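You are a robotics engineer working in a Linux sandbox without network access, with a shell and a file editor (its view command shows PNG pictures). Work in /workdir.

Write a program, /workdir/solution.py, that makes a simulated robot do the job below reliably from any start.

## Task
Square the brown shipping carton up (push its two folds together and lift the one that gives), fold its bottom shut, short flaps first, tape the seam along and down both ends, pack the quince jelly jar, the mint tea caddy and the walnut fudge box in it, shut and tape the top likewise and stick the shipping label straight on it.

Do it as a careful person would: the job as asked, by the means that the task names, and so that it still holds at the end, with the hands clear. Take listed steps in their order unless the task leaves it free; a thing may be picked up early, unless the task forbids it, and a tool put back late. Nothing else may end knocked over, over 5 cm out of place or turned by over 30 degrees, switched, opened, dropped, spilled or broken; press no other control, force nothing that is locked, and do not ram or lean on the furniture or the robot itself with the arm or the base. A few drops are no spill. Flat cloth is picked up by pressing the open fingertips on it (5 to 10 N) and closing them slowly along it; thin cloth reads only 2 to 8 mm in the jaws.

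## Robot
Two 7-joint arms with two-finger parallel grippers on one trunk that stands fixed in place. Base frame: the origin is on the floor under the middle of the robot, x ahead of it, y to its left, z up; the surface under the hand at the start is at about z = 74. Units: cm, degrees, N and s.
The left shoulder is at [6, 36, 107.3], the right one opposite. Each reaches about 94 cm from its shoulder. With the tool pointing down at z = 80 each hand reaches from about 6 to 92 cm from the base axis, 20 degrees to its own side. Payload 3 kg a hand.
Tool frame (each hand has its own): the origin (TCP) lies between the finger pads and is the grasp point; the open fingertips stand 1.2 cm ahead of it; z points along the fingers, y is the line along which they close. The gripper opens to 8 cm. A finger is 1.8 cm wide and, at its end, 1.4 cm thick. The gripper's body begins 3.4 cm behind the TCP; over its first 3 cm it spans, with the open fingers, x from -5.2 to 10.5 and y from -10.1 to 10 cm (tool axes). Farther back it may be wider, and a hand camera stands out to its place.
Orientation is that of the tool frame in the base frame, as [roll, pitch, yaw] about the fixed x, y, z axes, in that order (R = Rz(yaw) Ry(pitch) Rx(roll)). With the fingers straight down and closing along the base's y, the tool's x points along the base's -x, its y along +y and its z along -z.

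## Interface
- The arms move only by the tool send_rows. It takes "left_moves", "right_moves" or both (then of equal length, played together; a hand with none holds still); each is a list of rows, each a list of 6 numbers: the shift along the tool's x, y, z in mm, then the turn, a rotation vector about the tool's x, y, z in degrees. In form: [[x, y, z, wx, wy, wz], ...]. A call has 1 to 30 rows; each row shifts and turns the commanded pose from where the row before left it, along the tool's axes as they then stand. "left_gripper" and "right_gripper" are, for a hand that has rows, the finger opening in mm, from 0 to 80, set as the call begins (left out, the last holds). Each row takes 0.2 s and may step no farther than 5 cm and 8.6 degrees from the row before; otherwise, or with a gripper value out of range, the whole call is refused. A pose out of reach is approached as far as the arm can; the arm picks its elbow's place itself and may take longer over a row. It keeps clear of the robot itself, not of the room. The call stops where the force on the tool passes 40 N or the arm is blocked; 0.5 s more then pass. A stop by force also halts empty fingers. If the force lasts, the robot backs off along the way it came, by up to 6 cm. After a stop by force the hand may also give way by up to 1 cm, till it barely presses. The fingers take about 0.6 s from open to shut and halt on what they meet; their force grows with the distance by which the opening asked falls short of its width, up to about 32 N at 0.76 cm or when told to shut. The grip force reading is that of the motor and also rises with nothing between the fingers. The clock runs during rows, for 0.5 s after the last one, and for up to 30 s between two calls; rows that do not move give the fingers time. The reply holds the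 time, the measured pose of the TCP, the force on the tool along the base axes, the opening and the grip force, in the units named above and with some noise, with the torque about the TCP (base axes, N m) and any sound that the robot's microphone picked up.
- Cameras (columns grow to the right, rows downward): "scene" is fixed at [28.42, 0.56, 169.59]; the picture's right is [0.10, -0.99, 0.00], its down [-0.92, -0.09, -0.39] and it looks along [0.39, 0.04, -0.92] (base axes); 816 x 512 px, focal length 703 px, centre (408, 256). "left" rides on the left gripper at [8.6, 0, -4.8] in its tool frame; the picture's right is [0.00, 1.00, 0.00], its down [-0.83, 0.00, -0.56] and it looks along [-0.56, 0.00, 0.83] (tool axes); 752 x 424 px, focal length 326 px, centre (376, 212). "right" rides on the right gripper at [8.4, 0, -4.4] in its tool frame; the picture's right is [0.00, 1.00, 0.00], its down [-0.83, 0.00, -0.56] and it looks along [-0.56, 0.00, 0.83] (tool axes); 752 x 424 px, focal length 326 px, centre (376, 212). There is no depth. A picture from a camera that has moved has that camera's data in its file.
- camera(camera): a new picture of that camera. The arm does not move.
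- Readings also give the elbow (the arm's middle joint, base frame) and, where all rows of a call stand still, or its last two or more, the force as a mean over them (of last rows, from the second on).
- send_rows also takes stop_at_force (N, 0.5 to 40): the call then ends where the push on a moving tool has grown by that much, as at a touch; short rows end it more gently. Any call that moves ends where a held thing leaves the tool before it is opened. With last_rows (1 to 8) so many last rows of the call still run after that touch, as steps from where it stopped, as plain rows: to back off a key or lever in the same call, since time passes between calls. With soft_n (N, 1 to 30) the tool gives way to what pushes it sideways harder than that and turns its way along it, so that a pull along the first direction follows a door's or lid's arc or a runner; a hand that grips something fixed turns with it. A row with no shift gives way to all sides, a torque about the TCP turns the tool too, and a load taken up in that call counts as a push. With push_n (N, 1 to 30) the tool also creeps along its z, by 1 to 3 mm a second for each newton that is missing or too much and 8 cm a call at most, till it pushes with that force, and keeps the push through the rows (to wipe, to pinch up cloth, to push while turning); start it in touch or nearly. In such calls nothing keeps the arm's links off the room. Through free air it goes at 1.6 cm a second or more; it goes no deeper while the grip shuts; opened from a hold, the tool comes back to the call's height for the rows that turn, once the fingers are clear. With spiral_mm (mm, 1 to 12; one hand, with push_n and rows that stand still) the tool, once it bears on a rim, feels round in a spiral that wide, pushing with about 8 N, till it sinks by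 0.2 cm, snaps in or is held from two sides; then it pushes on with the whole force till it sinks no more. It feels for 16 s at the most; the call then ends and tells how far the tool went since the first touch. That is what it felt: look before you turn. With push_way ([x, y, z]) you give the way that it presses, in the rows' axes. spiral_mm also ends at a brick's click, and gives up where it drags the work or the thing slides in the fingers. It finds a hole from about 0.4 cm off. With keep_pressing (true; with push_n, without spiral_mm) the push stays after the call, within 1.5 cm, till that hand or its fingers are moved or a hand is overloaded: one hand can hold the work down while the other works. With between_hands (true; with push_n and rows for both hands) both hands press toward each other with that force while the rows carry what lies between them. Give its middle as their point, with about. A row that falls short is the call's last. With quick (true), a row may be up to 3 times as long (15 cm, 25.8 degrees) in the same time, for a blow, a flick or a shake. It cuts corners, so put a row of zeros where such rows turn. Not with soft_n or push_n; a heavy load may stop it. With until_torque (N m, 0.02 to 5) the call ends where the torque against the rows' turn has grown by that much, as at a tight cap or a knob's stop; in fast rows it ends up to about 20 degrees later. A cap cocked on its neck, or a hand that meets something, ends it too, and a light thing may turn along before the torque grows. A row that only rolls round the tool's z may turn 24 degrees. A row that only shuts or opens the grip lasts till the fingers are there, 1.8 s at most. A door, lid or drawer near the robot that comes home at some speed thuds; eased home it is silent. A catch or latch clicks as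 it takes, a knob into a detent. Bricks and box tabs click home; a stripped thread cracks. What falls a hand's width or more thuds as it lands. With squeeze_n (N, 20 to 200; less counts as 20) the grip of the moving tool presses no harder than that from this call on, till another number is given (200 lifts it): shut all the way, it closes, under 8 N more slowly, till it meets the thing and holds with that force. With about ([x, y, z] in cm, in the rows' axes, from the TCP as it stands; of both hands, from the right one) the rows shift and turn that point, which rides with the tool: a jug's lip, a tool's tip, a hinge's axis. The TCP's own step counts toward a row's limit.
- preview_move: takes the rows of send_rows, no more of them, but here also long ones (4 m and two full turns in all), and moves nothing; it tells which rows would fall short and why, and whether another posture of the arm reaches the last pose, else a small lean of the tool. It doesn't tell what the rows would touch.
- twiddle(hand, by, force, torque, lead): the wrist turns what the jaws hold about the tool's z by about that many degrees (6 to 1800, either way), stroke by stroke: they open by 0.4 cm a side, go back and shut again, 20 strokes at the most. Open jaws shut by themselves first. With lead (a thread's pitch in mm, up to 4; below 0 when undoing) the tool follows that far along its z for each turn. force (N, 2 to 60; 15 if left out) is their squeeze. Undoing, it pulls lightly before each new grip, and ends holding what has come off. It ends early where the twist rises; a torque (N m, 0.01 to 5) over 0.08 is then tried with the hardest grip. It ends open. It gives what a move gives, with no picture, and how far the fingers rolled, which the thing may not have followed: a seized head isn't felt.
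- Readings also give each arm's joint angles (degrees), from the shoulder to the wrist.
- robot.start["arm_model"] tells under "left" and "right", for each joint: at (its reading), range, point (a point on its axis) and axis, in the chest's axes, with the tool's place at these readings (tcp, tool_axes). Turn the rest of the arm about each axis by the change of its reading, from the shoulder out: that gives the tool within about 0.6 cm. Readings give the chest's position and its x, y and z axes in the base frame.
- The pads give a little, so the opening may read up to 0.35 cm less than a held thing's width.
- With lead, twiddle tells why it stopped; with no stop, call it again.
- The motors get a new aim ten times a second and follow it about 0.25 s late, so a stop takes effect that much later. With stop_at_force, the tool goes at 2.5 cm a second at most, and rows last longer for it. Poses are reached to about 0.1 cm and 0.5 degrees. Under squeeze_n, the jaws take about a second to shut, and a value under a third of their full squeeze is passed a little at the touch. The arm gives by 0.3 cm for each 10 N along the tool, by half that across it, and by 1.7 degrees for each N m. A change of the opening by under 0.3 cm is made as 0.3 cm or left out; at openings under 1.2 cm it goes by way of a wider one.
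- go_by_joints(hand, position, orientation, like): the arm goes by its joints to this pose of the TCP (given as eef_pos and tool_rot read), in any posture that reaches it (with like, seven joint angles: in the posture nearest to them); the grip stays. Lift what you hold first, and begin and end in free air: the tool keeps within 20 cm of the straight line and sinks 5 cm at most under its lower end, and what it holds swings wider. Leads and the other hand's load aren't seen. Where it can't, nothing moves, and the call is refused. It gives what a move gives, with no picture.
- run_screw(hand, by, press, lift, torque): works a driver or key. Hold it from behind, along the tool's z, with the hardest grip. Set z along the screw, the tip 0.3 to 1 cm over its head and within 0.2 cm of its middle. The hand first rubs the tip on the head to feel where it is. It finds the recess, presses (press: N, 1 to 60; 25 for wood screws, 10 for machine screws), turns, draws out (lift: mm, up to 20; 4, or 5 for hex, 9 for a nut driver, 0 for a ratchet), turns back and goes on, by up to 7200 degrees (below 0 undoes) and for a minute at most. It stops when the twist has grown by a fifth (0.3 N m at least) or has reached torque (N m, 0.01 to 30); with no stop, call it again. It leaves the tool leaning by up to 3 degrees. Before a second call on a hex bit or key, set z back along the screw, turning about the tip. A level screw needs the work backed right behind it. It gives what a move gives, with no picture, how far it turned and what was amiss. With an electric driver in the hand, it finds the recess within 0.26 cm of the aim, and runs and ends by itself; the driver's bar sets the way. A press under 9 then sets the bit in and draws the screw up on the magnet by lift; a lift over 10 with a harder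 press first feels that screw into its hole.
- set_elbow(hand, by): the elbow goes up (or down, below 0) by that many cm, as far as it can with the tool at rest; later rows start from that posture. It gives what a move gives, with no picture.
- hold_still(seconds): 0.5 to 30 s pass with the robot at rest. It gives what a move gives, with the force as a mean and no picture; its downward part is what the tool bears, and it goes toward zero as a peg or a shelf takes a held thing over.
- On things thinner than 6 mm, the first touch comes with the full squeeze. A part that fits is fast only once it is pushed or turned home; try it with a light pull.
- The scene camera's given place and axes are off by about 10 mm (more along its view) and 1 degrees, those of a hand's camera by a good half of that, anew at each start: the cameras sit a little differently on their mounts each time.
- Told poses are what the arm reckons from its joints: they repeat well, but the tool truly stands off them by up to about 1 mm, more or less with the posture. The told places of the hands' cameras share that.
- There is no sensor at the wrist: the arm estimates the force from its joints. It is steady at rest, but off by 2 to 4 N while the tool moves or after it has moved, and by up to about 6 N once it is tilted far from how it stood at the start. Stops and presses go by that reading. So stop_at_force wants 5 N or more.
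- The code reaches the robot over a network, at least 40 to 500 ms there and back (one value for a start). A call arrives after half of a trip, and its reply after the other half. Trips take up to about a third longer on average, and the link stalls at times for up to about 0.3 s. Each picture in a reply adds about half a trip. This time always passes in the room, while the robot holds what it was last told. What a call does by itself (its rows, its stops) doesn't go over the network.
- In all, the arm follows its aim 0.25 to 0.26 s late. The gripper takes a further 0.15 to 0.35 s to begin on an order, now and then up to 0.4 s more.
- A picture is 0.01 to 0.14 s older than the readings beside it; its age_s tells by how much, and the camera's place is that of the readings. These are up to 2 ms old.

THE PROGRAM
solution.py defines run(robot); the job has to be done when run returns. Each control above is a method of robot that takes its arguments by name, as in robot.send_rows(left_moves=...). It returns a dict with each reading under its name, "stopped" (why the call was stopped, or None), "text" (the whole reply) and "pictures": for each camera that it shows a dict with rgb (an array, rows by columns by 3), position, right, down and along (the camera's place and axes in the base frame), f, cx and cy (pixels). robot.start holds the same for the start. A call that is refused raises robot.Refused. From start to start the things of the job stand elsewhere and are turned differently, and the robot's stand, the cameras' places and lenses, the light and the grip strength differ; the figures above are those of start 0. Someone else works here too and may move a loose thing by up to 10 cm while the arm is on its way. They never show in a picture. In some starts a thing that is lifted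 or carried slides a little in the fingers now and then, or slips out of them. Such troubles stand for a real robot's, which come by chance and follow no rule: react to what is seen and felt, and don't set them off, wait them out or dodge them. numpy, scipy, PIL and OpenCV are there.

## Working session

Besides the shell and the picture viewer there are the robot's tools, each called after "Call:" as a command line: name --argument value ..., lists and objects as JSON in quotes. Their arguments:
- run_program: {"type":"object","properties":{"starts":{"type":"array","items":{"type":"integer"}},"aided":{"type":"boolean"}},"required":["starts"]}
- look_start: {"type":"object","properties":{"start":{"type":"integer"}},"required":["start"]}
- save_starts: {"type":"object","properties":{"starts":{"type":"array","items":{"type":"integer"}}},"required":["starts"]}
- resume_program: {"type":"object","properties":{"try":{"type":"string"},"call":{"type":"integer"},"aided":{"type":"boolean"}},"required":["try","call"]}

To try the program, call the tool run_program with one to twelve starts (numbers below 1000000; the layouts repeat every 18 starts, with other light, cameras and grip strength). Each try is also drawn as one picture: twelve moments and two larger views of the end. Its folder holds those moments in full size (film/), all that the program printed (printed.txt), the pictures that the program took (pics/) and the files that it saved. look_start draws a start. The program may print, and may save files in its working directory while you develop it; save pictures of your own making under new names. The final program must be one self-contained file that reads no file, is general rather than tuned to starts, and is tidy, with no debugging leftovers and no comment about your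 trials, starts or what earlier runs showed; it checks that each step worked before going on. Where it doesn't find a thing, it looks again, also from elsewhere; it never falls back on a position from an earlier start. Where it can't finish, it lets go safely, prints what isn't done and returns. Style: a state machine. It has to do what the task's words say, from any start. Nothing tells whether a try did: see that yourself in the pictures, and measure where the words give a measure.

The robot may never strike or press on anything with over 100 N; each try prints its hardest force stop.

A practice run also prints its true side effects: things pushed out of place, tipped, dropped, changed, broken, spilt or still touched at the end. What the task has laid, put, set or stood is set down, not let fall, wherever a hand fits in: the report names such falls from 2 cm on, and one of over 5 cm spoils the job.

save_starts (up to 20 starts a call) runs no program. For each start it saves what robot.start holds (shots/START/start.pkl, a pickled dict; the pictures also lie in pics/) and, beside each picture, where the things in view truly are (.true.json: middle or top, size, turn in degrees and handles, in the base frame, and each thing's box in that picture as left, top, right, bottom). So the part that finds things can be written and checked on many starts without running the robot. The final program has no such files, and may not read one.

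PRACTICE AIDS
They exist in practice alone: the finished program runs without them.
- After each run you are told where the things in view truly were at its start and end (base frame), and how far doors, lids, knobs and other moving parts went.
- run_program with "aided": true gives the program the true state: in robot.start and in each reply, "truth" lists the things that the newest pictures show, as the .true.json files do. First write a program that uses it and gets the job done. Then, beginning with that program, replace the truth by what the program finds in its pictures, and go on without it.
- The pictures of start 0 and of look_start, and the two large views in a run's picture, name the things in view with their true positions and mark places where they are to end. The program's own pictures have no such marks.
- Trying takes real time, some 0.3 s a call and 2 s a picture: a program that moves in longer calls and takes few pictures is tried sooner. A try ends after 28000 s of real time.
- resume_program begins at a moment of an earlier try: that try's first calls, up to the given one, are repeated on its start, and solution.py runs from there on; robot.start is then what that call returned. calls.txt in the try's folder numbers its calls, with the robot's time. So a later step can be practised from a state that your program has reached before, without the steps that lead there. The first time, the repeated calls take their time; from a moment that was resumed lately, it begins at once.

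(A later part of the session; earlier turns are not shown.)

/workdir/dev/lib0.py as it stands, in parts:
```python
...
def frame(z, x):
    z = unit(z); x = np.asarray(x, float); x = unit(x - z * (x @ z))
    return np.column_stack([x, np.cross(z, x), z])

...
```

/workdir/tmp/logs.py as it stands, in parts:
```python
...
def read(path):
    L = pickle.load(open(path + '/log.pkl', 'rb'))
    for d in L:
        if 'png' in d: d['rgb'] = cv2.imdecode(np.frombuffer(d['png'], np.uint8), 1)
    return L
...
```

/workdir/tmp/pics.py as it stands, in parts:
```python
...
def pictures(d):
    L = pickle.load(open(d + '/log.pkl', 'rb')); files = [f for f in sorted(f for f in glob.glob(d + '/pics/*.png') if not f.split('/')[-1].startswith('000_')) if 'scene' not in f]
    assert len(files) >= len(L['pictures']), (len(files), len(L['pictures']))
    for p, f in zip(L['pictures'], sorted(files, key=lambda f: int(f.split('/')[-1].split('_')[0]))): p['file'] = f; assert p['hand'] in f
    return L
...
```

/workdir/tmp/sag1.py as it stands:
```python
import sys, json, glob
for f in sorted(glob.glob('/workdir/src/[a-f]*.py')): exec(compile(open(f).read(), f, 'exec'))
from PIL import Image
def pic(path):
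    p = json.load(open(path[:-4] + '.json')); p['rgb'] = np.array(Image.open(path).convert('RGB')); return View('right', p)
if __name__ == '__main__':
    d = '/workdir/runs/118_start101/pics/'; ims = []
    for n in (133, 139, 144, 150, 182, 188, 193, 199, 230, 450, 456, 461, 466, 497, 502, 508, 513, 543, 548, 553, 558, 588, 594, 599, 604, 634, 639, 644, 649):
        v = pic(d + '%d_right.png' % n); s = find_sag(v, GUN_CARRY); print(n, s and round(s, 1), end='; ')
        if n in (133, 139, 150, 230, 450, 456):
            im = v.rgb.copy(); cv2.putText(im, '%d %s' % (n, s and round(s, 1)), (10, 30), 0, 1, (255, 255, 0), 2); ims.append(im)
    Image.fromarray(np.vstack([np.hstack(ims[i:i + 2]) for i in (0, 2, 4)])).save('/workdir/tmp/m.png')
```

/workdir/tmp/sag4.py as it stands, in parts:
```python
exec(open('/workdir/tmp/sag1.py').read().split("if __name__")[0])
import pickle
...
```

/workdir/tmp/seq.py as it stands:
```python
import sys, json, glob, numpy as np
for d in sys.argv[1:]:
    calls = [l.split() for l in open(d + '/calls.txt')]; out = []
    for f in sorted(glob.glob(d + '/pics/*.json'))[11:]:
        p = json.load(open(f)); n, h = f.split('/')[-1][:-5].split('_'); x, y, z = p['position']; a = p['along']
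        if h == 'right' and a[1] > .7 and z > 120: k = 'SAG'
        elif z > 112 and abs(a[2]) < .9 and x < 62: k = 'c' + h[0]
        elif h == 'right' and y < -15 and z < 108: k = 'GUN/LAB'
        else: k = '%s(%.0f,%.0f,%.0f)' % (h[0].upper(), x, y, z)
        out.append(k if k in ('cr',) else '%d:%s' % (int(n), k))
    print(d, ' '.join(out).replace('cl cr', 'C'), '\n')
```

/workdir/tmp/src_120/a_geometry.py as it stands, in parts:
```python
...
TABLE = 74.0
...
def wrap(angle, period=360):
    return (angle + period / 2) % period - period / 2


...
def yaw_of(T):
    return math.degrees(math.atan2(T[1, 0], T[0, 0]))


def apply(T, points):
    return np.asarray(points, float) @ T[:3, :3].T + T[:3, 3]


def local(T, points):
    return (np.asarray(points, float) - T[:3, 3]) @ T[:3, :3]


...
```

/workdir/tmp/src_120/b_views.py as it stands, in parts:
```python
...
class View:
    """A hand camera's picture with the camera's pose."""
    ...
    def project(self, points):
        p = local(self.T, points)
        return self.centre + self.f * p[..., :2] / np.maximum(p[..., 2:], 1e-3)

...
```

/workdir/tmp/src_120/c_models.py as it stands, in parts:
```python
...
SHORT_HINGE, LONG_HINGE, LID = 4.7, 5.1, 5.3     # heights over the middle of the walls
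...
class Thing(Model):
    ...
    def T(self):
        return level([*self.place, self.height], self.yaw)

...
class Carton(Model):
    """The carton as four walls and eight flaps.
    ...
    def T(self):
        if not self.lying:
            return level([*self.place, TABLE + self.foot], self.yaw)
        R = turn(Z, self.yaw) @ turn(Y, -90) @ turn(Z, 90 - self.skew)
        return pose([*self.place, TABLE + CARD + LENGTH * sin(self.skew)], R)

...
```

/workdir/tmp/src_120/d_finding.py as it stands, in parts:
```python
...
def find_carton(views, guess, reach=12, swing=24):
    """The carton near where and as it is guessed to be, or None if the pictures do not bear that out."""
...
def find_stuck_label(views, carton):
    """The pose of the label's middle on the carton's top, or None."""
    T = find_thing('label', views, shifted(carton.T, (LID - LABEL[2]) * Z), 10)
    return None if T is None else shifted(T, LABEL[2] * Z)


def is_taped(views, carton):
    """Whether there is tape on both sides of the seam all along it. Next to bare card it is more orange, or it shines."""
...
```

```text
truly, at the start (base frame, cm): brown shipping carton middle [64.2, -3.5, 74.2], turned -90.0 degrees; quince jelly jar middle [55.7, 24.4, 78.7], turned -115.0 degrees; brown shipping carton inside top [59.7, -3.5, 81.8], turned -90.0 degrees; mint tea caddy middle [64.3, 20.4, 78.9], turned -115.0 degrees; walnut fudge box middle [72.9, 16.4, 77.2], turned -115.0 degrees; shipping label middle [70.2, -37.4, 82.7], turned -84.0 degrees; brown shipping carton back bottom flap middle [55.3, -18.5, 75.1], turned to 0.0 degrees (shut 90.0, open 0.0); gift board middle [64.3, 20.4, 74.6], turned -115.0 degrees; brown shipping carton back wall middle [64.2, -18.5, 75.1], turned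 to 178.0 degrees (shut 90.0, open 0.0); brown shipping carton front bottom flap middle [55.3, -3.5, 74.2], turned to 0.0 degrees (shut 90.0, open 0.0); brown shipping carton left bottom flap middle [55.7, 0.0, 74.8], turned to 0.0 degrees (shut 90.0, open 0.0); label feeder middle [72.8, -37.1, 78.9], turned -84.0 degrees; brown shipping carton back top flap middle [73.1, -18.5, 75.1], turned to 0.0 degrees (shut 90.0, open 0.0); brown shipping carton left wall middle [64.2, 0.0, 74.8], turned to 2.0 degrees (shut 90.0, open 0.0); mailing board middle [63.9, -45.2, 74.6], turned -84.0 degrees; red tape gun middle [63.0, -50.5, 78.1], turned 6.0 degrees
truly, at the end (base frame, cm): brown shipping carton middle [57.7, -18.6, 79.2], turned 179.0 degrees; shipping label middle [59.9, -14.7, 84.5], turned -91.0 degrees; brown shipping carton front top flap middle [57.7, -14.8, 84.3], turned to 90.3 degrees (shut 90.0, open 0.0); brown shipping carton right top flap middle [50.3, -10.8, 83.9], turned to 89.9 degrees (shut 90.0, open 0.0); brown shipping carton left top flap middle [65.0, -11.2, 83.8], turned to 91.2 degrees (shut 90.0, open 0.0); brown shipping carton back top flap middle [57.5, -7.1, 84.3], turned to 90.3 degrees (shut 90.0, open 0.0); label feeder middle [73.0, -37.1, 78.9], turned -85.0 degrees; red tape gun middle [62.1, -50.6, 78.1], turned 6.0 degrees; brown shipping carton right wall middle [46.4, -10.8, 79.2], turned to 88.6 degrees (shut 90.0, open 0.0); mailing board middle [64.1, -45.2, 74.6], turned -85.0 degrees; gift board middle [64.3, 20.4, 74.6], turned -115.0 degrees; brown shipping carton left wall middle [68.8, -11.1, 79.2], turned to 88.6 degrees (shut 90.0, open 0.0)
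truly, parts that move: brown shipping carton back bottom flap turns from 90 (shut) to 0 (open) degrees: 0 at the start, -1.4 to 90.4 on the way, 90 at the end; brown shipping carton back wall turns from 90 (shut) to 0 (open) degrees: 178 at the start, 45 to 178 on the way, 91.4 at the end; brown shipping carton front bottom flap turns from 90 (shut) to 0 (open) degrees: 0 at the start, -2.1 to 90.4 on the way, 90 at the end; brown shipping carton left bottom flap turns from 90 (shut) to 0 (open) degrees: 0 at the start, -0.5 to 151.3 on the way, 89.7 at the end; brown shipping carton back top flap turns from 90 (shut) to 0 (open) degrees: 0 at the start, -121 to 90.3 on the way, 90.3 at the end; brown shipping carton left wall turns from 90 (shut) to 0 (open) degrees: 2 at the start, 2 to 135 on the way, 88.6 at the end; brown shipping carton right wall turns from 90 (shut) to 0 (open) degrees: 2 at the start, 2 to 135 on the way, 88.6 at the end; brown shipping carton right bottom flap turns from 90 (shut) to 0 (open) degrees: -0 at the start, -0 to 154.2 on the way, 89.7 at the end
The carton is packed, taped and labelled.

start 116: the program ran to its end; ended at 1260 s after 423 calls; force stops 0; side effects: none; picture: runs/120_start116/film.png
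truly, at the start (base frame, cm): brown shipping carton middle [64.2, 6.5, 74.2], turned -90.0 degrees; quince jelly jar middle [70.9, 27.8, 78.7], turned 96.0 degrees; brown shipping carton inside top [59.7, 6.5, 81.8], turned -90.0 degrees; mint tea caddy middle [61.4, 26.8, 78.9], turned 96.0 degrees; walnut fudge box middle [52.0, 25.8, 77.2], turned 96.0 degrees; shipping label middle [72.3, -28.4, 82.7], turned -90.0 degrees; label feeder middle [74.9, -28.4, 78.9], turned -90.0 degrees; gift board middle [61.4, 26.8, 74.6], turned 96.0 degrees; brown shipping carton back wall middle [64.2, -8.5, 75.1], turned to 178.0 degrees (shut 90.0, open 0.0); brown shipping carton back top flap middle [73.1, -8.5, 75.1], turned to 0.0 degrees (shut 90.0, open 0.0); brown shipping carton left bottom flap middle [55.7, 10.0, 74.8], turned to 0.0 degrees (shut 90.0, open 0.0); brown shipping carton back bottom flap middle [55.3, -8.5, 75.1], turned to 0.0 degrees (shut 90.0, open 0.0); red tape gun middle [63.8, -40.7, 78.1], turned 0.0 degrees; mailing board middle [65.3, -35.5, 74.6], turned -90.0 degrees; brown shipping carton front bottom flap middle [55.3, 6.5, 74.2], turned to 0.0 degrees (shut 90.0, open 0.0); brown shipping carton left wall middle [64.2, 10.0, 74.8], turned to 2.0 degrees (shut 90.0, open 0.0)
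truly, at the end (base frame, cm): brown shipping carton middle [59.7, -8.3, 79.2], turned 180.0 degrees; shipping label middle [59.3, -4.3, 84.5], turned -90.0 degrees; red tape gun middle [62.7, -41.1, 78.1], turned -1.0 degrees; gift board middle [61.4, 26.8, 74.6], turned 96.0 degrees; mailing board middle [65.3, -35.5, 74.6], turned -90.0 degrees; label feeder middle [74.9, -28.4, 78.9], turned -90.0 degrees; brown shipping carton front top flap middle [59.7, -4.5, 84.3], turned to 90.3 degrees (shut 90.0, open 0.0); brown shipping carton back top flap middle [59.4, 3.2, 84.3], turned to 90.3 degrees (shut 90.0, open 0.0); brown shipping carton back wall middle [59.4, 7.0, 79.2], turned to 91.4 degrees (shut 90.0, open 0.0); brown shipping carton right top flap middle [52.2, -0.6, 83.9], turned to 90.0 degrees (shut 90.0, open 0.0)
truly, parts that move: brown shipping carton back wall turns from 90 (shut) to 0 (open) degrees: 178 at the start, 45 to 178 on the way, 91.4 at the end; brown shipping carton back top flap turns from 90 (shut) to 0 (open) degrees: 0 at the start, -119.6 to 90.3 on the way, 90.3 at the end; brown shipping carton left bottom flap turns from 90 (shut) to 0 (open) degrees: 0 at the start, -0.6 to 151.2 on the way, 89.7 at the end; brown shipping carton back bottom flap turns from 90 (shut) to 0 (open) degrees: 0 at the start, -1.4 to 90.4 on the way, 90 at the end; brown shipping carton front bottom flap turns from 90 (shut) to 0 (open) degrees: 0 at the start, -2 to 90.4 on the way, 90 at the end; brown shipping carton left wall turns from 90 (shut) to 0 (open) degrees: 2 at the start, 2 to 135 on the way, 88.6 at the end; brown shipping carton right bottom flap turns from 90 (shut) to 0 (open) degrees: -0 at the start, -0 to 155.4 on the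 way, 89.8 at the end; brown shipping carton right wall turns from 90 (shut) to 0 (open) degrees: 2 at the start, 2 to 135 on the way, 88.6 at the end
The carton is packed, taped and labelled.

start 117: the program ran to its end; ended at 1264 s after 410 calls; force stops 0; side effects: none; picture: runs/120_start117/film.png
truly, at the start (base frame, cm): brown shipping carton middle [64.2, 11.5, 74.2], turned -90.0 degrees; quince jelly jar middle [54.0, 34.7, 78.7], turned -98.0 degrees; brown shipping carton inside top [59.7, 11.5, 81.8], turned -90.0 degrees; mint tea caddy middle [63.5, 33.4, 78.9], turned -98.0 degrees; walnut fudge box middle [72.9, 32.2, 77.2], turned -98.0 degrees; shipping label middle [72.7, -24.4, 82.7], turned -89.0 degrees; brown shipping carton back bottom flap middle [55.3, -3.5, 75.1], turned to 0.0 degrees (shut 90.0, open 0.0); brown shipping carton back wall middle [64.2, -3.5, 75.1], turned to 178.0 degrees (shut 90.0, open 0.0); gift board middle [63.5, 33.4, 74.6], turned -98.0 degrees; label feeder middle [75.3, -24.3, 78.9], turned -89.0 degrees; brown shipping carton back top flap middle [73.1, -3.5, 75.1], turned to 0.0 degrees (shut 90.0, open 0.0); brown shipping carton front bottom flap middle [55.3, 11.5, 74.2], turned to 0.0 degrees (shut 90.0, open 0.0); mailing board middle [65.9, -31.7, 74.6], turned -89.0 degrees; red tape gun middle [64.5, -36.9, 78.1], turned 1.0 degrees; brown shipping carton left bottom flap middle [55.7, 15.0, 74.8], turned to 0.0 degrees (shut 90.0, open 0.0); brown shipping carton left wall middle [64.2, 15.0, 74.8], turned to 2.0 degrees (shut 90.0, open 0.0)
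truly, at the end (base frame, cm): brown shipping carton middle [59.8, -3.4, 79.2], turned -180.0 degrees; shipping label middle [60.0, 0.5, 84.5], turned -90.0 degrees; red tape gun middle [63.8, -37.0, 78.1], turned 2.0 degrees; brown shipping carton back top flap middle [59.4, 8.2, 84.3], turned to 90.3 degrees (shut 90.0, open 0.0); gift board middle [63.5, 33.4, 74.6], turned -98.0 degrees; mailing board middle [66.0, -31.6, 74.6], turned -89.0 degrees; brown shipping carton back wall middle [59.4, 12.0, 79.2], turned to 91.5 degrees (shut 90.0, open 0.0); brown shipping carton right top flap middle [52.2, 4.4, 83.9], turned to 90.0 degrees (shut 90.0, open 0.0); label feeder middle [75.4, -24.3, 78.9], turned -89.0 degrees; brown shipping carton left top flap middle [67.0, 4.3, 83.9], turned to 90.2 degrees (shut 90.0, open 0.0); brown shipping carton front top flap middle [59.8, 0.5, 84.3], turned to 90.3 degrees (shut 90.0, open 0.0)
truly, parts that move: brown shipping carton back bottom flap turns from 90 (shut) to 0 (open) degrees: 0 at the start, -1.4 to 90.3 on the way, 90 at the end; brown shipping carton back wall turns from 90 (shut) to 0 (open) degrees: 178 at the start, 45 to 178 on the way, 91.5 at the end; brown shipping carton back top flap turns from 90 (shut) to 0 (open) degrees: 0 at the start, -120.9 to 90.3 on the way, 90.3 at the end; brown shipping carton front bottom flap turns from 90 (shut) to 0 (open) degrees: 0 at the start, -2 to 90.4 on the way, 90 at the end; brown shipping carton left bottom flap turns from 90 (shut) to 0 (open) degrees: 0 at the start, -1.4 to 148.9 on the way, 89.7 at the end; brown shipping carton left wall turns from 90 (shut) to 0 (open) degrees: 2 at the start, 2 to 135 on the way, 88.5 at the end; brown shipping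 carton right bottom flap turns from 90 (shut) to 0 (open) degrees: -0 at the start, -0 to 157.3 on the way, 89.7 at the end; brown shipping carton right wall turns from 90 (shut) to 0 (open) degrees: 2 at the start, 2 to 135 on the way, 88.5 at the end
The carton is packed, taped and labelled.

start 118: the program ran to its end; ended at 1350 s after 515 calls; force stops 0; side effects: none; picture: runs/120_start118/film.png
truly, at the start (base frame, cm): brown shipping carton middle [64.2, 6.5, 74.2], turned -90.0 degrees; quince jelly jar middle [54.0, 27.1, 78.7], turned -93.0 degrees; brown shipping carton inside top [59.7, 6.5, 81.8], turned -90.0 degrees; mint tea caddy middle [63.4, 26.6, 78.9], turned -93.0 degrees; walnut fudge box middle [72.9, 26.0, 77.2], turned -93.0 degrees; shipping label middle [70.5, -28.2, 82.7], turned -91.0 degrees; brown shipping carton right bottom flap middle [55.7, -12.0, 74.4], turned to -0.0 degrees (shut 90.0, open 0.0); brown shipping carton back bottom flap middle [55.3, -8.5, 75.1], turned to 0.0 degrees (shut 90.0, open 0.0); brown shipping carton back wall middle [64.2, -8.5, 75.1], turned to 178.0 degrees (shut 90.0, open 0.0); label feeder middle [73.1, -28.2, 78.9], turned -91.0 degrees; mailing board middle [63.4, -35.2, 74.6], turned -91.0 degrees; red tape gun middle [61.8, -40.4, 78.1], turned -1.0 degrees; brown shipping carton back top flap middle [73.1, -8.5, 75.1], turned to 0.0 degrees (shut 90.0, open 0.0); gift board middle [63.4, 26.6, 74.6], turned -93.0 degrees; brown shipping carton front bottom flap middle [55.3, 6.5, 74.2], turned to 0.0 degrees (shut 90.0, open 0.0); brown shipping carton left bottom flap middle [55.7, 10.0, 74.8], turned to 0.0 degrees (shut 90.0, open 0.0)
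truly, at the end (base frame, cm): brown shipping carton middle [59.9, -8.3, 79.2], turned -179.0 degrees; shipping label middle [59.5, -4.5, 84.5], turned -89.0 degrees; red tape gun middle [61.0, -41.0, 78.1], turned -1.0 degrees; mailing board middle [63.5, -35.2, 74.6], turned -91.0 degrees; label feeder middle [73.2, -28.2, 78.9], turned -91.0 degrees; gift board middle [63.4, 26.6, 74.6], turned -93.0 degrees; brown shipping carton front top flap middle [59.8, -4.5, 84.3], turned to 90.3 degrees (shut 90.0, open 0.0); brown shipping carton back top flap middle [59.4, 3.2, 84.3], turned to 90.3 degrees (shut 90.0, open 0.0); brown shipping carton back wall middle [59.4, 7.0, 79.2], turned to 91.4 degrees (shut 90.0, open 0.0); brown shipping carton right top flap middle [52.3, -0.6, 83.9], turned to 90.0 degrees (shut 90.0, open 0.0)
truly, parts that move: brown shipping carton right bottom flap turns from 90 (shut) to 0 (open) degrees: -0 at the start, -0 to 153.7 on the way, 89.7 at the end; brown shipping carton back bottom flap turns from 90 (shut) to 0 (open) degrees: 0 at the start, -1.4 to 90.4 on the way, 90 at the end; brown shipping carton back wall turns from 90 (shut) to 0 (open) degrees: 178 at the start, 45 to 178 on the way, 91.4 at the end; brown shipping carton back top flap turns from 90 (shut) to 0 (open) degrees: 0 at the start, -119.3 to 90.3 on the way, 90.3 at the end; brown shipping carton front bottom flap turns from 90 (shut) to 0 (open) degrees: 0 at the start, -2 to 90.3 on the way, 90 at the end; brown shipping carton left bottom flap turns from 90 (shut) to 0 (open) degrees: 0 at the start, -3.3 to 150 on the way, 89.7 at the end; brown shipping carton right wall turns from 90 (shut) to 0 (open) degrees: 2 at the start, 2 to 135 on the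 way, 88.6 at the end; brown shipping carton left wall turns from 90 (shut) to 0 (open) degrees: 2 at the start, 2 to 135 on the way, 88.6 at the end
The carton is packed, taped and labelled.

start 119: the program ran to its end; ended at 1056 s after 384 calls; force stops 0; side effects: none; picture: runs/120_start119/film.png
truly, at the start (base frame, cm): brown shipping carton middle [69.2, 1.5, 74.2], turned -90.0 degrees; quince jelly jar middle [59.3, 26.9, 78.7], turned -101.0 degrees; brown shipping carton inside top [64.7, 1.5, 81.8], turned -90.0 degrees; mint tea caddy middle [68.6, 25.1, 78.9], turned -101.0 degrees; walnut fudge box middle [77.9, 23.3, 77.2], turned -101.0 degrees; shipping label middle [77.7, -32.0, 82.7], turned -84.0 degrees; gift board middle [68.6, 25.1, 74.6], turned -101.0 degrees; label feeder middle [80.2, -31.7, 78.9], turned -84.0 degrees; brown shipping carton back bottom flap middle [60.3, -13.5, 75.1], turned to 0.0 degrees (shut 90.0, open 0.0); brown shipping carton back wall middle [69.2, -13.5, 75.1], turned to 178.0 degrees (shut 90.0, open 0.0); red tape gun middle [70.4, -45.1, 78.1], turned 6.0 degrees; mailing board middle [71.4, -39.8, 74.6], turned -84.0 degrees; brown shipping carton back top flap middle [78.1, -13.5, 75.1], turned to 0.0 degrees (shut 90.0, open 0.0); brown shipping carton left bottom flap middle [60.7, 5.0, 74.8], turned to 0.0 degrees (shut 90.0, open 0.0); brown shipping carton front bottom flap middle [60.3, 1.5, 74.2], turned to 0.0 degrees (shut 90.0, open 0.0); brown shipping carton left wall middle [69.2, 5.0, 74.8], turned to 2.0 degrees (shut 90.0, open 0.0)
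truly, at the end (base frame, cm): brown shipping carton middle [63.2, -13.5, 79.2], turned 174.0 degrees; shipping label middle [63.5, -9.8, 84.5], turned -95.0 degrees; brown shipping carton front top flap middle [63.6, -9.7, 84.3], turned to 90.3 degrees (shut 90.0, open 0.0); brown shipping carton right top flap middle [56.5, -5.0, 83.9], turned to 90.0 degrees (shut 90.0, open 0.0); red tape gun middle [69.7, -45.3, 78.1], turned 6.0 degrees; gift board middle [68.6, 25.1, 74.6], turned -101.0 degrees; mailing board middle [71.6, -39.7, 74.6], turned -85.0 degrees; brown shipping carton left top flap middle [71.1, -6.6, 83.9], turned to 90.0 degrees (shut 90.0, open 0.0); brown shipping carton back top flap middle [64.0, -1.9, 84.3], turned to 90.3 degrees (shut 90.0, open 0.0); brown shipping carton right wall middle [52.7, -4.7, 79.2], turned to 88.5 degrees (shut 90.0, open 0.0); label feeder middle [80.5, -31.7, 78.9], turned -85.0 degrees
truly, parts that move: brown shipping carton back bottom flap turns from 90 (shut) to 0 (open) degrees: 0 at the start, -1.4 to 90.3 on the way, 90 at the end; brown shipping carton back wall turns from 90 (shut) to 0 (open) degrees: 178 at the start, 45 to 178 on the way, 91.5 at the end; brown shipping carton back top flap turns from 90 (shut) to 0 (open) degrees: 0 at the start, -120.1 to 90.3 on the way, 90.3 at the end; brown shipping carton left bottom flap turns from 90 (shut) to 0 (open) degrees: 0 at the start, -1.3 to 147.1 on the way, 89.7 at the end; brown shipping carton front bottom flap turns from 90 (shut) to 0 (open) degrees: 0 at the start, -2 to 90.3 on the way, 90 at the end; brown shipping carton left wall turns from 90 (shut) to 0 (open) degrees: 2 at the start, 2 to 135 on the way, 88.5 at the end; brown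 shipping carton right bottom flap turns from 90 (shut) to 0 (open) degrees: -0 at the start, -0 to 155.8 on the way, 89.7 at the end; brown shipping carton right wall turns from 90 (shut) to 0 (open) degrees: 2 at the start, 2 to 135 on the way, 88.5 at the end
The carton is packed, taped and labelled.

start 120: the program ran to its end; ended at 1136 s after 437 calls; force stops 0; side effects: none; picture: runs/120_start120/film.png
truly, at the start (base frame, cm): brown shipping carton middle [64.2, 1.5, 74.2], turned -90.0 degrees; quince jelly jar middle [54.6, 23.6, 78.7], turned -88.0 degrees; brown shipping carton inside top [59.7, 1.5, 81.8], turned -90.0 degrees; mint tea caddy middle [64.1, 23.9, 78.9], turned -88.0 degrees; walnut fudge box middle [73.6, 24.3, 77.2], turned -88.0 degrees; shipping label middle [72.0, -34.3, 82.7], turned -94.0 degrees; brown shipping carton back bottom flap middle [55.3, -13.5, 75.1], turned to 0.0 degrees (shut 90.0, open 0.0); brown shipping carton right bottom flap middle [55.7, -17.0, 74.4], turned to -0.0 degrees (shut 90.0, open 0.0); brown shipping carton back wall middle [64.2, -13.5, 75.1], turned to 178.0 degrees (shut 90.0, open 0.0); brown shipping carton right wall middle [64.2, -17.0, 74.4], turned to 2.0 degrees (shut 90.0, open 0.0); brown shipping carton front bottom flap middle [55.3, 1.5, 74.2], turned to 0.0 degrees (shut 90.0, open 0.0); brown shipping carton left bottom flap middle [55.7, 5.0, 74.8], turned to 0.0 degrees (shut 90.0, open 0.0); brown shipping carton back top flap middle [73.1, -13.5, 75.1], turned to 0.0 degrees (shut 90.0, open 0.0); brown shipping carton left wall middle [64.2, 5.0, 74.8], turned to 2.0 degrees (shut 90.0, open 0.0); brown shipping carton right top flap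 middle [72.7, -17.0, 74.4], turned to -0.0 degrees (shut 90.0, open 0.0); gift board middle [64.1, 24.0, 74.6], turned -88.0 degrees
truly, at the end (base frame, cm): brown shipping carton middle [60.1, -13.4, 79.2], turned -180.0 degrees; shipping label middle [59.7, -9.4, 84.5], turned -89.0 degrees; brown shipping carton front top flap middle [60.1, -9.5, 84.3], turned to 90.3 degrees (shut 90.0, open 0.0); red tape gun middle [61.6, -45.5, 78.1], turned -6.0 degrees; brown shipping carton right top flap middle [52.5, -5.6, 83.9], turned to 90.0 degrees (shut 90.0, open 0.0); mailing board middle [64.5, -40.9, 74.6], turned -94.0 degrees; label feeder middle [74.6, -34.5, 78.9], turned -94.0 degrees; gift board middle [64.1, 24.0, 74.6], turned -88.0 degrees; brown shipping carton left top flap middle [67.3, -5.7, 83.9], turned to 90.0 degrees (shut 90.0, open 0.0); brown shipping carton back top flap middle [59.7, -1.8, 84.3], turned to 90.3 degrees (shut 90.0, open 0.0); brown shipping carton right wall middle [48.7, -5.7, 79.2], turned to 88.5 degrees (shut 90.0, open 0.0)
truly, parts that move: brown shipping carton back bottom flap turns from 90 (shut) to 0 (open) degrees: 0 at the start, -1.5 to 90.4 on the way, 90 at the end; brown shipping carton right bottom flap turns from 90 (shut) to 0 (open) degrees: -0 at the start, -0 to 153 on the way, 89.7 at the end; brown shipping carton back wall turns from 90 (shut) to 0 (open) degrees: 178 at the start, 45 to 178 on the way, 91.5 at the end; brown shipping carton right wall turns from 90 (shut) to 0 (open) degrees: 2 at the start, 2 to 135 on the way, 88.5 at the end; brown shipping carton front bottom flap turns from 90 (shut) to 0 (open) degrees: 0 at the start, -2.1 to 90.4 on the way, 90 at the end; brown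 shipping carton left bottom flap turns from 90 (shut) to 0 (open) degrees: 0 at the start, -1.2 to 150.6 on the way, 89.7 at the end; brown shipping carton back top flap turns from 90 (shut) to 0 (open) degrees: 0 at the start, -118.2 to 90.3 on the way, 90.3 at the end; brown shipping carton left wall turns from 90 (shut) to 0 (open) degrees: 2 at the start, 2 to 135 on the way, 88.5 at the end
The carton is packed, taped and labelled.

start 121: the program ran to its end; ended at 1111 s after 412 calls; force stops 0; side effects: none; picture: runs/120_start121/film.png
truly, at the start (base frame, cm): brown shipping carton middle [69.2, 1.5, 74.2], turned -90.0 degrees; quince jelly jar middle [77.0, 20.5, 78.7], turned 76.0 degrees; brown shipping carton inside top [64.7, 1.5, 81.8], turned -90.0 degrees; mint tea caddy middle [67.8, 22.7, 78.9], turned 77.0 degrees; walnut fudge box middle [58.6, 24.9, 77.2], turned 76.0 degrees; shipping label middle [78.7, -33.5, 82.7], turned -87.0 degrees; gift board middle [67.8, 22.7, 74.6], turned 76.0 degrees; brown shipping carton back bottom flap middle [60.3, -13.5, 75.1], turned to 0.0 degrees (shut 90.0, open 0.0); brown shipping carton back wall middle [69.2, -13.5, 75.1], turned to 178.0 degrees (shut 90.0, open 0.0); brown shipping carton left bottom flap middle [60.7, 5.0, 74.8], turned to 0.0 degrees (shut 90.0, open 0.0); label feeder middle [81.3, -33.4, 78.9], turned -87.0 degrees; brown shipping carton front bottom flap middle [60.3, 1.5, 74.2], turned to 0.0 degrees (shut 90.0, open 0.0); brown shipping carton left wall middle [69.2, 5.0, 74.8], turned to 2.0 degrees (shut 90.0, open 0.0); brown shipping carton back top flap middle [78.1, -13.5, 75.1], turned to 0.0 degrees (shut 90.0, open 0.0); mailing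 board middle [72.0, -41.1, 74.6], turned -87.0 degrees; red tape gun middle [70.8, -46.3, 78.1], turned 3.0 degrees
truly, at the end (base frame, cm): brown shipping carton middle [63.2, -13.4, 79.2], turned 174.0 degrees; shipping label middle [63.6, -9.7, 84.5], turned -96.0 degrees; brown shipping carton front top flap middle [63.6, -9.6, 84.3], turned to 90.3 degrees (shut 90.0, open 0.0); brown shipping carton right top flap middle [56.5, -4.9, 83.9], turned to 90.0 degrees (shut 90.0, open 0.0); red tape gun middle [71.3, -46.2, 78.1], turned 2.0 degrees; gift board middle [67.8, 22.7, 74.6], turned 77.0 degrees; mailing board middle [72.1, -41.0, 74.6], turned -87.0 degrees; brown shipping carton left top flap middle [71.1, -6.6, 83.9], turned to 90.2 degrees (shut 90.0, open 0.0); brown shipping carton back top flap middle [64.0, -1.9, 84.3], turned to 90.3 degrees (shut 90.0, open 0.0); brown shipping carton right wall middle [52.7, -4.6, 79.2], turned to 88.6 degrees (shut 90.0, open 0.0)
truly, parts that move: brown shipping carton back bottom flap turns from 90 (shut) to 0 (open) degrees: 0 at the start, -1.2 to 90.4 on the way, 90 at the end; brown shipping carton back wall turns from 90 (shut) to 0 (open) degrees: 178 at the start, 45 to 178 on the way, 91.4 at the end; brown shipping carton left bottom flap turns from 90 (shut) to 0 (open) degrees: 0 at the start, -1 to 151 on the way, 89.7 at the end; brown shipping carton front bottom flap turns from 90 (shut) to 0 (open) degrees: 0 at the start, -2 to 90.4 on the way, 90 at the end; brown shipping carton left wall turns from 90 (shut) to 0 (open) degrees: 2 at the start, 2 to 135 on the way, 88.6 at the end; brown shipping carton back top flap turns from 90 (shut) to 0 (open) degrees: 0 at the start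, -120.1 to 90.3 on the way, 90.3 at the end; brown shipping carton right bottom flap turns from 90 (shut) to 0 (open) degrees: -0 at the start, -0 to 154.8 on the way, 89.8 at the end; brown shipping carton right wall turns from 90 (shut) to 0 (open) degrees: 2 at the start, 2 to 135 on the way, 88.6 at the end
The carton is packed, taped and labelled.

start 122: the program ran to its end; ended at 1206 s after 405 calls; force stops 0; side effects: none; picture: runs/120_start122/film.png
truly, at the start (base frame, cm): brown shipping carton middle [69.2, -3.5, 74.2], turned -90.0 degrees; quince jelly jar middle [59.7, 19.7, 78.7], turned -90.0 degrees; brown shipping carton inside top [64.7, -3.5, 81.8], turned -90.0 degrees; mint tea caddy middle [69.2, 19.7, 78.9], turned -90.0 degrees; walnut fudge box middle [78.7, 19.8, 77.2], turned -90.0 degrees; shipping label middle [77.9, -37.9, 82.7], turned -94.0 degrees; brown shipping carton back bottom flap middle [60.3, -18.5, 75.1], turned to 0.0 degrees (shut 90.0, open 0.0); brown shipping carton back wall middle [69.2, -18.5, 75.1], turned to 178.0 degrees (shut 90.0, open 0.0); gift board middle [69.2, 19.7, 74.6], turned -90.0 degrees; brown shipping carton front bottom flap middle [60.3, -3.5, 74.2], turned to 0.0 degrees (shut 90.0, open 0.0); label feeder middle [80.5, -38.1, 78.9], turned -94.0 degrees; brown shipping carton back top flap middle [78.1, -18.5, 75.1], turned to 0.0 degrees (shut 90.0, open 0.0); mailing board middle [70.5, -44.6, 74.6], turned -94.0 degrees; red tape gun middle [68.7, -49.7, 78.1], turned -4.0 degrees; brown shipping carton left bottom flap middle [60.7, 0.0, 74.8], turned to 0.0 degrees (shut 90.0, open 0.0); brown shipping carton left wall middle [69.2, 0.0, 74.8],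 turned to 2.0 degrees (shut 90.0, open 0.0)
truly, at the end (base frame, cm): brown shipping carton middle [63.5, -18.2, 79.2], turned 174.0 degrees; shipping label middle [64.1, -14.5, 84.5], turned -96.0 degrees; brown shipping carton front top flap middle [63.9, -14.4, 84.3], turned to 90.3 degrees (shut 90.0, open 0.0); brown shipping carton right top flap middle [56.7, -9.8, 83.9], turned to 90.0 degrees (shut 90.0, open 0.0); brown shipping carton back top flap middle [64.3, -6.7, 84.3], turned to 90.3 degrees (shut 90.0, open 0.0); brown shipping carton left top flap middle [71.4, -11.4, 83.9], turned to 90.0 degrees (shut 90.0, open 0.0); brown shipping carton right wall middle [52.9, -9.4, 79.2], turned to 88.6 degrees (shut 90.0, open 0.0); red tape gun middle [68.1, -49.8, 78.1], turned -3.0 degrees; mailing board middle [70.6, -44.6, 74.6], turned -94.0 degrees; gift board middle [69.2, 19.7, 74.6], turned -90.0 degrees; label feeder middle [80.6, -38.1, 78.9], turned -94.0 degrees
truly, parts that move: brown shipping carton back bottom flap turns from 90 (shut) to 0 (open) degrees: 0 at the start, -1.5 to 90.4 on the way, 90 at the end; brown shipping carton back wall turns from 90 (shut) to 0 (open) degrees: 178 at the start, 45 to 178 on the way, 91.4 at the end; brown shipping carton front bottom flap turns from 90 (shut) to 0 (open) degrees: 0 at the start, -2 to 90.3 on the way, 90 at the end; brown shipping carton back top flap turns from 90 (shut) to 0 (open) degrees: 0 at the start, -120.5 to 90.3 on the way, 90.3 at the end; brown shipping carton left bottom flap turns from 90 (shut) to 0 (open) degrees: 0 at the start, -0.6 to 149.2 on the way, 89.7 at the end; brown shipping carton left wall turns from 90 (shut) to 0 (open) degrees: 2 at the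 start, 2 to 135 on the way, 88.6 at the end; brown shipping carton right bottom flap turns from 90 (shut) to 0 (open) degrees: -0 at the start, -0 to 151.8 on the way, 89.7 at the end; brown shipping carton right wall turns from 90 (shut) to 0 (open) degrees: 2 at the start, 2 to 135 on the way, 88.6 at the end
The carton is packed, taped and labelled.

start 123: the program ran to its end; ended at 1041 s after 383 calls; force stops 0; side effects: none; picture: runs/120_start123/film.png
truly, at the start (base frame, cm): brown shipping carton middle [74.2, 1.5, 74.2], turned -90.0 degrees; quince jelly jar middle [61.5, 26.1, 78.7], turned -104.0 degrees; brown shipping carton inside top [69.7, 1.5, 81.8], turned -90.0 degrees; mint tea caddy middle [70.7, 23.8, 78.9], turned -104.0 degrees; walnut fudge box middle [79.9, 21.5, 77.2], turned -104.0 degrees; shipping label middle [83.8, -33.9, 82.7], turned -95.0 degrees; gift board middle [70.7, 23.8, 74.6], turned -104.0 degrees; brown shipping carton back bottom flap middle [65.3, -13.5, 75.1], turned to 0.0 degrees (shut 90.0, open 0.0); brown shipping carton back wall middle [74.2, -13.5, 75.1], turned to 178.0 degrees (shut 90.0, open 0.0); brown shipping carton left bottom flap middle [65.7, 5.0, 74.8], turned to 0.0 degrees (shut 90.0, open 0.0); brown shipping carton back top flap middle [83.1, -13.5, 75.1], turned to 0.0 degrees (shut 90.0, open 0.0); brown shipping carton front bottom flap middle [65.3, 1.5, 74.2], turned to 0.0 degrees (shut 90.0, open 0.0); brown shipping carton left wall middle [74.2, 5.0, 74.8], turned to 2.0 degrees (shut 90.0, open 0.0); label feeder middle [86.4, -34.2, 78.9], turned -95.0 degrees; mailing board middle [76.2, -40.4, 74.6], turned -95.0 degrees; brown shipping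 carton front top flap middle [83.1, 1.5, 74.2], turned to 0.0 degrees (shut 90.0, open 0.0)
truly, at the end (base frame, cm): brown shipping carton middle [66.4, -13.0, 79.2], turned 160.0 degrees; shipping label middle [68.0, -9.1, 84.5], turned -110.0 degrees; brown shipping carton front top flap middle [67.7, -9.4, 84.3], turned to 90.3 degrees (shut 90.0, open 0.0); brown shipping carton right top flap middle [62.1, -3.1, 83.9], turned to 90.0 degrees (shut 90.0, open 0.0); red tape gun middle [72.9, -46.1, 78.1], turned -6.0 degrees; gift board middle [70.7, 23.8, 74.6], turned -104.0 degrees
truly, parts that move: brown shipping carton back bottom flap turns from 90 (shut) to 0 (open) degrees: 0 at the start, -1.3 to 90.4 on the way, 90 at the end; brown shipping carton back wall turns from 90 (shut) to 0 (open) degrees: 178 at the start, 45 to 178 on the way, 91.3 at the end; brown shipping carton left bottom flap turns from 90 (shut) to 0 (open) degrees: 0 at the start, -1.4 to 149.3 on the way, 89.7 at the end; brown shipping carton back top flap turns from 90 (shut) to 0 (open) degrees: 0 at the start, -121.2 to 90.3 on the way, 90.3 at the end; brown shipping carton front bottom flap turns from 90 (shut) to 0 (open) degrees: 0 at the start, -1.9 to 90.3 on the way, 90 at the end; brown shipping carton left wall turns from 90 (shut) to 0 (open) degrees: 2 at the start, 2 to 135 on the way, 88.7 at the end; brown shipping carton front top flap turns from 90 (shut) to 0 (open) degrees: 0 at the start, -117.8 to 90.3 on the way, 90.3 at the end; brown shipping carton right bottom flap turns from 90 (shut) to 0 (open) degrees: -0 at the start, -0 to 152.8 on the way, 89.7 at the end
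The carton is packed, taped and labelled.
```

```bash
cd /workdir; export OMP_NUM_THREADS=1; cat > tmp/tops.py <<'E'
exec(open('/workdir/tmp/sag1.py').read().split("if __name__")[0])
import os
def load(f):
    p = json.load(open(f[:-4] + '.json')); p['rgb'] = np.array(Image.open(f).convert('RGB')); return View('x', p)
def rectify(v, C, xs, ys, frame):
    P = np.array([[frame(x, y) for x in xs] for y in ys]); u = np.float32(v.project(apply(C, P.reshape(-1, 3))).reshape(len(ys), len(xs), 2))
    im = cv2.remap(v.rgb, u, None, cv2.INTER_CUBIC); return np.uint8(255 * (im / max(np.percentile(im, 99.5), 1)).clip(0, 1) ** .75)
if __name__ == '__main__':
    tiles = []
    for d in sys.argv[1:]:
        fs = sorted(glob.glob(d + '/pics/*.png'))[-2:]; views = [load(f) for f in fs]
        a = views[0]; t = (TABLE + 5.3 - a.T[2, 3]) / a.T[2, 2]; c = Carton(a.T[:3, 3] + t * a.T[:3, 2], 0, False); c.taped = [True, True]; c.flaps[:] = 90
        c = find_carton(views, c, 8, 30); L = find_stuck_label(views, c)
        print(d[5:], 'label at', local(c.T, L[:3, 3])[:2].round(1), 'turned %.1f' % wrap(yaw_of(L) - c.yaw, 180), 'taped', is_taped(views[:1], c), is_taped(views[1:], c))
        im = rectify(views[1], c.T, np.arange(-14, 14, .07), np.arange(10, -10, -.07), lambda x, y: (x, y, LID)); cv2.putText(im, d[-3:], (5, 22), 0, .8, (255, 255, 0), 2); tiles.append(im)
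    while len(tiles) % 4: tiles.append(0 * tiles[0])
    Image.fromarray(np.vstack([np.hstack(tiles[i:i + 4]) for i in range(0, len(tiles), 4)])).save('/workdir/tmp/m.png')
E
python3 tmp/tops.py runs/120_start*; python3 tmp/seq.py runs/120_start{101,114,115,116,117,118,120,121,122} | sed 's/[0-9]*:C /C /g'
```

```text
runs/120_start101 C C C C C C C 120:GUN/LAB 128:SAG 131:cl C C C C C 227:L(61,34,98) cr 242:L(65,6,106) 244:L(60,27,97) C 260:L(53,-8,110) 262:L(54,-0,110) 265:L(60,25,106) 267:L(60,25,106) 269:L(52,28,97) cr C 291:L(53,-8,110) 293:L(54,0,110) 295:L(59,25,106) 297:L(59,25,106) 299:L(49,28,97) cr 314:L(60,-4,105) 316:L(80,33,95) cr 331:L(64,1,103) C C C C C C 397:GUN/LAB 405:SAG 408:cl C 454:GUN/LAB 463:cl C C 

runs/120_start114 C C C C C C C 125:GUN/LAB 133:SAG 136:cl C C C C C 235:L(61,33,98) cr 251:L(66,5,106) 253:L(61,26,97) C 269:L(53,-8,110) 271:L(54,-0,110) 273:L(61,24,106) 275:L(61,24,106) 277:L(55,26,97) cr 292:L(60,-4,105) 294:L(81,32,95) cr 310:L(64,0,103) C C C C C C 376:GUN/LAB 383:SAG 386:cl C 434:GUN/LAB 442:cl C C 

runs/120_start115 C C C C C C C 129:GUN/LAB 138:SAG 141:cl C C C C C 241:L(59,31,98) C 259:L(49,-14,110) 261:L(49,-6,110) 263:L(56,20,106) 265:L(56,20,106) 267:L(59,31,98) cr 282:L(59,1,106) 284:L(56,24,97) cr 299:L(55,-10,105) 301:L(77,25,95) cr 316:L(59,-4,103) C C C C C C 383:GUN/LAB 391:SAG 394:cl C 438:GUN/LAB 447:cl C C 

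runs/120_start116 C C C C C C C 123:GUN/LAB 132:SAG 135:cl C C C C C 235:L(70,35,98) cr 251:L(60,11,106) 253:L(53,26,97) C 269:L(49,-4,110) 271:L(49,4,110) 273:L(53,27,106) 275:L(53,27,106) 277:L(58,25,97) cr 292:L(55,0,105) 294:L(51,35,94) cr 309:L(59,5,103) C C C C C C 379:GUN/LAB 392:GUN/LAB 400:SAG 403:cl C 448:GUN/LAB 456:cl C C 

runs/120_start117 C C C C C C C 126:GUN/LAB 135:SAG 138:cl C C C C C 236:L(55,42,98) cr 251:L(59,16,106) 253:L(55,35,97) C 269:L(49,1,110) 271:L(49,9,110) 274:L(55,33,106) 276:L(55,33,106) 278:L(49,34,97) cr 293:L(55,5,105) 295:L(74,42,95) cr 310:L(59,11,103) C C C C C C 379:GUN/LAB 387:SAG 390:cl C 435:GUN/LAB 444:cl C C 

runs/120_start118 C C C C C C C C 138:GUN/LAB 146:SAG 149:cl C C C C C 247:L(54,35,98) cr 262:L(60,10,106) 264:L(55,27,97) C 281:L(49,-4,110) 283:L(49,4,110) 285:L(55,27,106) 287:L(55,27,106) 289:L(55,26,106) 292:L(67,27,106) 294:L(67,26,106) 296:L(67,26,106) C 309:L(49,-4,110) 311:L(49,4,110) 314:L(54,27,106) 316:L(54,26,106) 318:L(54,26,106) 320:L(66,27,106) 322:L(66,27,106) 324:L(66,26,106) C 337:L(49,-4,110) 339:L(49,4,110) 341:L(53,27,106) 343:L(53,27,106) 345:L(53,26,106) 347:L(65,26,106) 349:L(65,27,106) 351:L(65,26,106) 353:L(54,26,104) 354:L(54,26,104) C 377:L(49,-4,110) 379:L(49,4,110) 381:L(52,27,106) 383:L(52,26,106) 385:L(59,42,96) cr 400:L(56,-0,105) 402:L(73,35,95) cr 417:L(59,5,103) C C C C C C 485:GUN/LAB 492:SAG 496:cl C 541:GUN/LAB 549:cl C C 

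runs/120_start120 C C C C C C C 125:GUN/LAB 133:SAG 136:cl C C C C C 235:L(55,31,98) C 252:L(49,-9,110) 254:L(49,-1,110) 256:L(56,24,106) 258:L(56,24,106) 260:L(54,31,98) cr 276:L(59,6,106) 278:L(56,24,97) C 295:L(49,-9,110) 297:L(49,-1,110) 299:L(56,24,106) 301:L(56,24,106) 303:L(56,24,97) cr 318:L(55,-4,105) 320:L(73,34,95) cr 335:L(59,1,103) C C C C C C 404:GUN/LAB 411:SAG 414:cl C 460:GUN/LAB 468:cl C C 

runs/120_start121 C C C C C C C 124:GUN/LAB 132:SAG 140:SAG 144:cl C C C C C 246:L(79,27,98) cr 261:L(65,6,106) 263:L(59,25,97) cr 278:L(59,-4,105) 280:L(61,34,95) cr 296:L(64,1,103) C C C C C C 362:GUN/LAB 364:GUN/LAB 372:SAG 379:SAG 383:cl C 434:GUN/LAB 443:cl C C 

runs/120_start122 C C C C C C C C 135:GUN/LAB 143:SAG 146:cl C C C C C 248:L(60,27,98) cr 263:L(65,1,106) 265:L(61,20,97) cr 280:L(60,-9,105) 282:L(79,30,95) cr 298:L(64,-4,103) C C C C C C 366:GUN/LAB 373:SAG 376:cl C 427:GUN/LAB 435:cl C C 
Traceback (most recent call last):
  File "/workdir/tmp/tops.py", line 13, in <module>
    c = find_carton(views, c, 8, 30); L = find_stuck_label(views, c)
                                          ~~~~~~~~~~~~~~~~^^^^^^^^^^
  File "/workdir/src/d_finding.py", line 153, in find_stuck_label
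    T = find_thing('label', views, shifted(carton.T, (LID - LABEL[2]) * Z), 10)
                                           ^^^^^^^^
AttributeError: 'NoneType' object has no attribute 'T'
```

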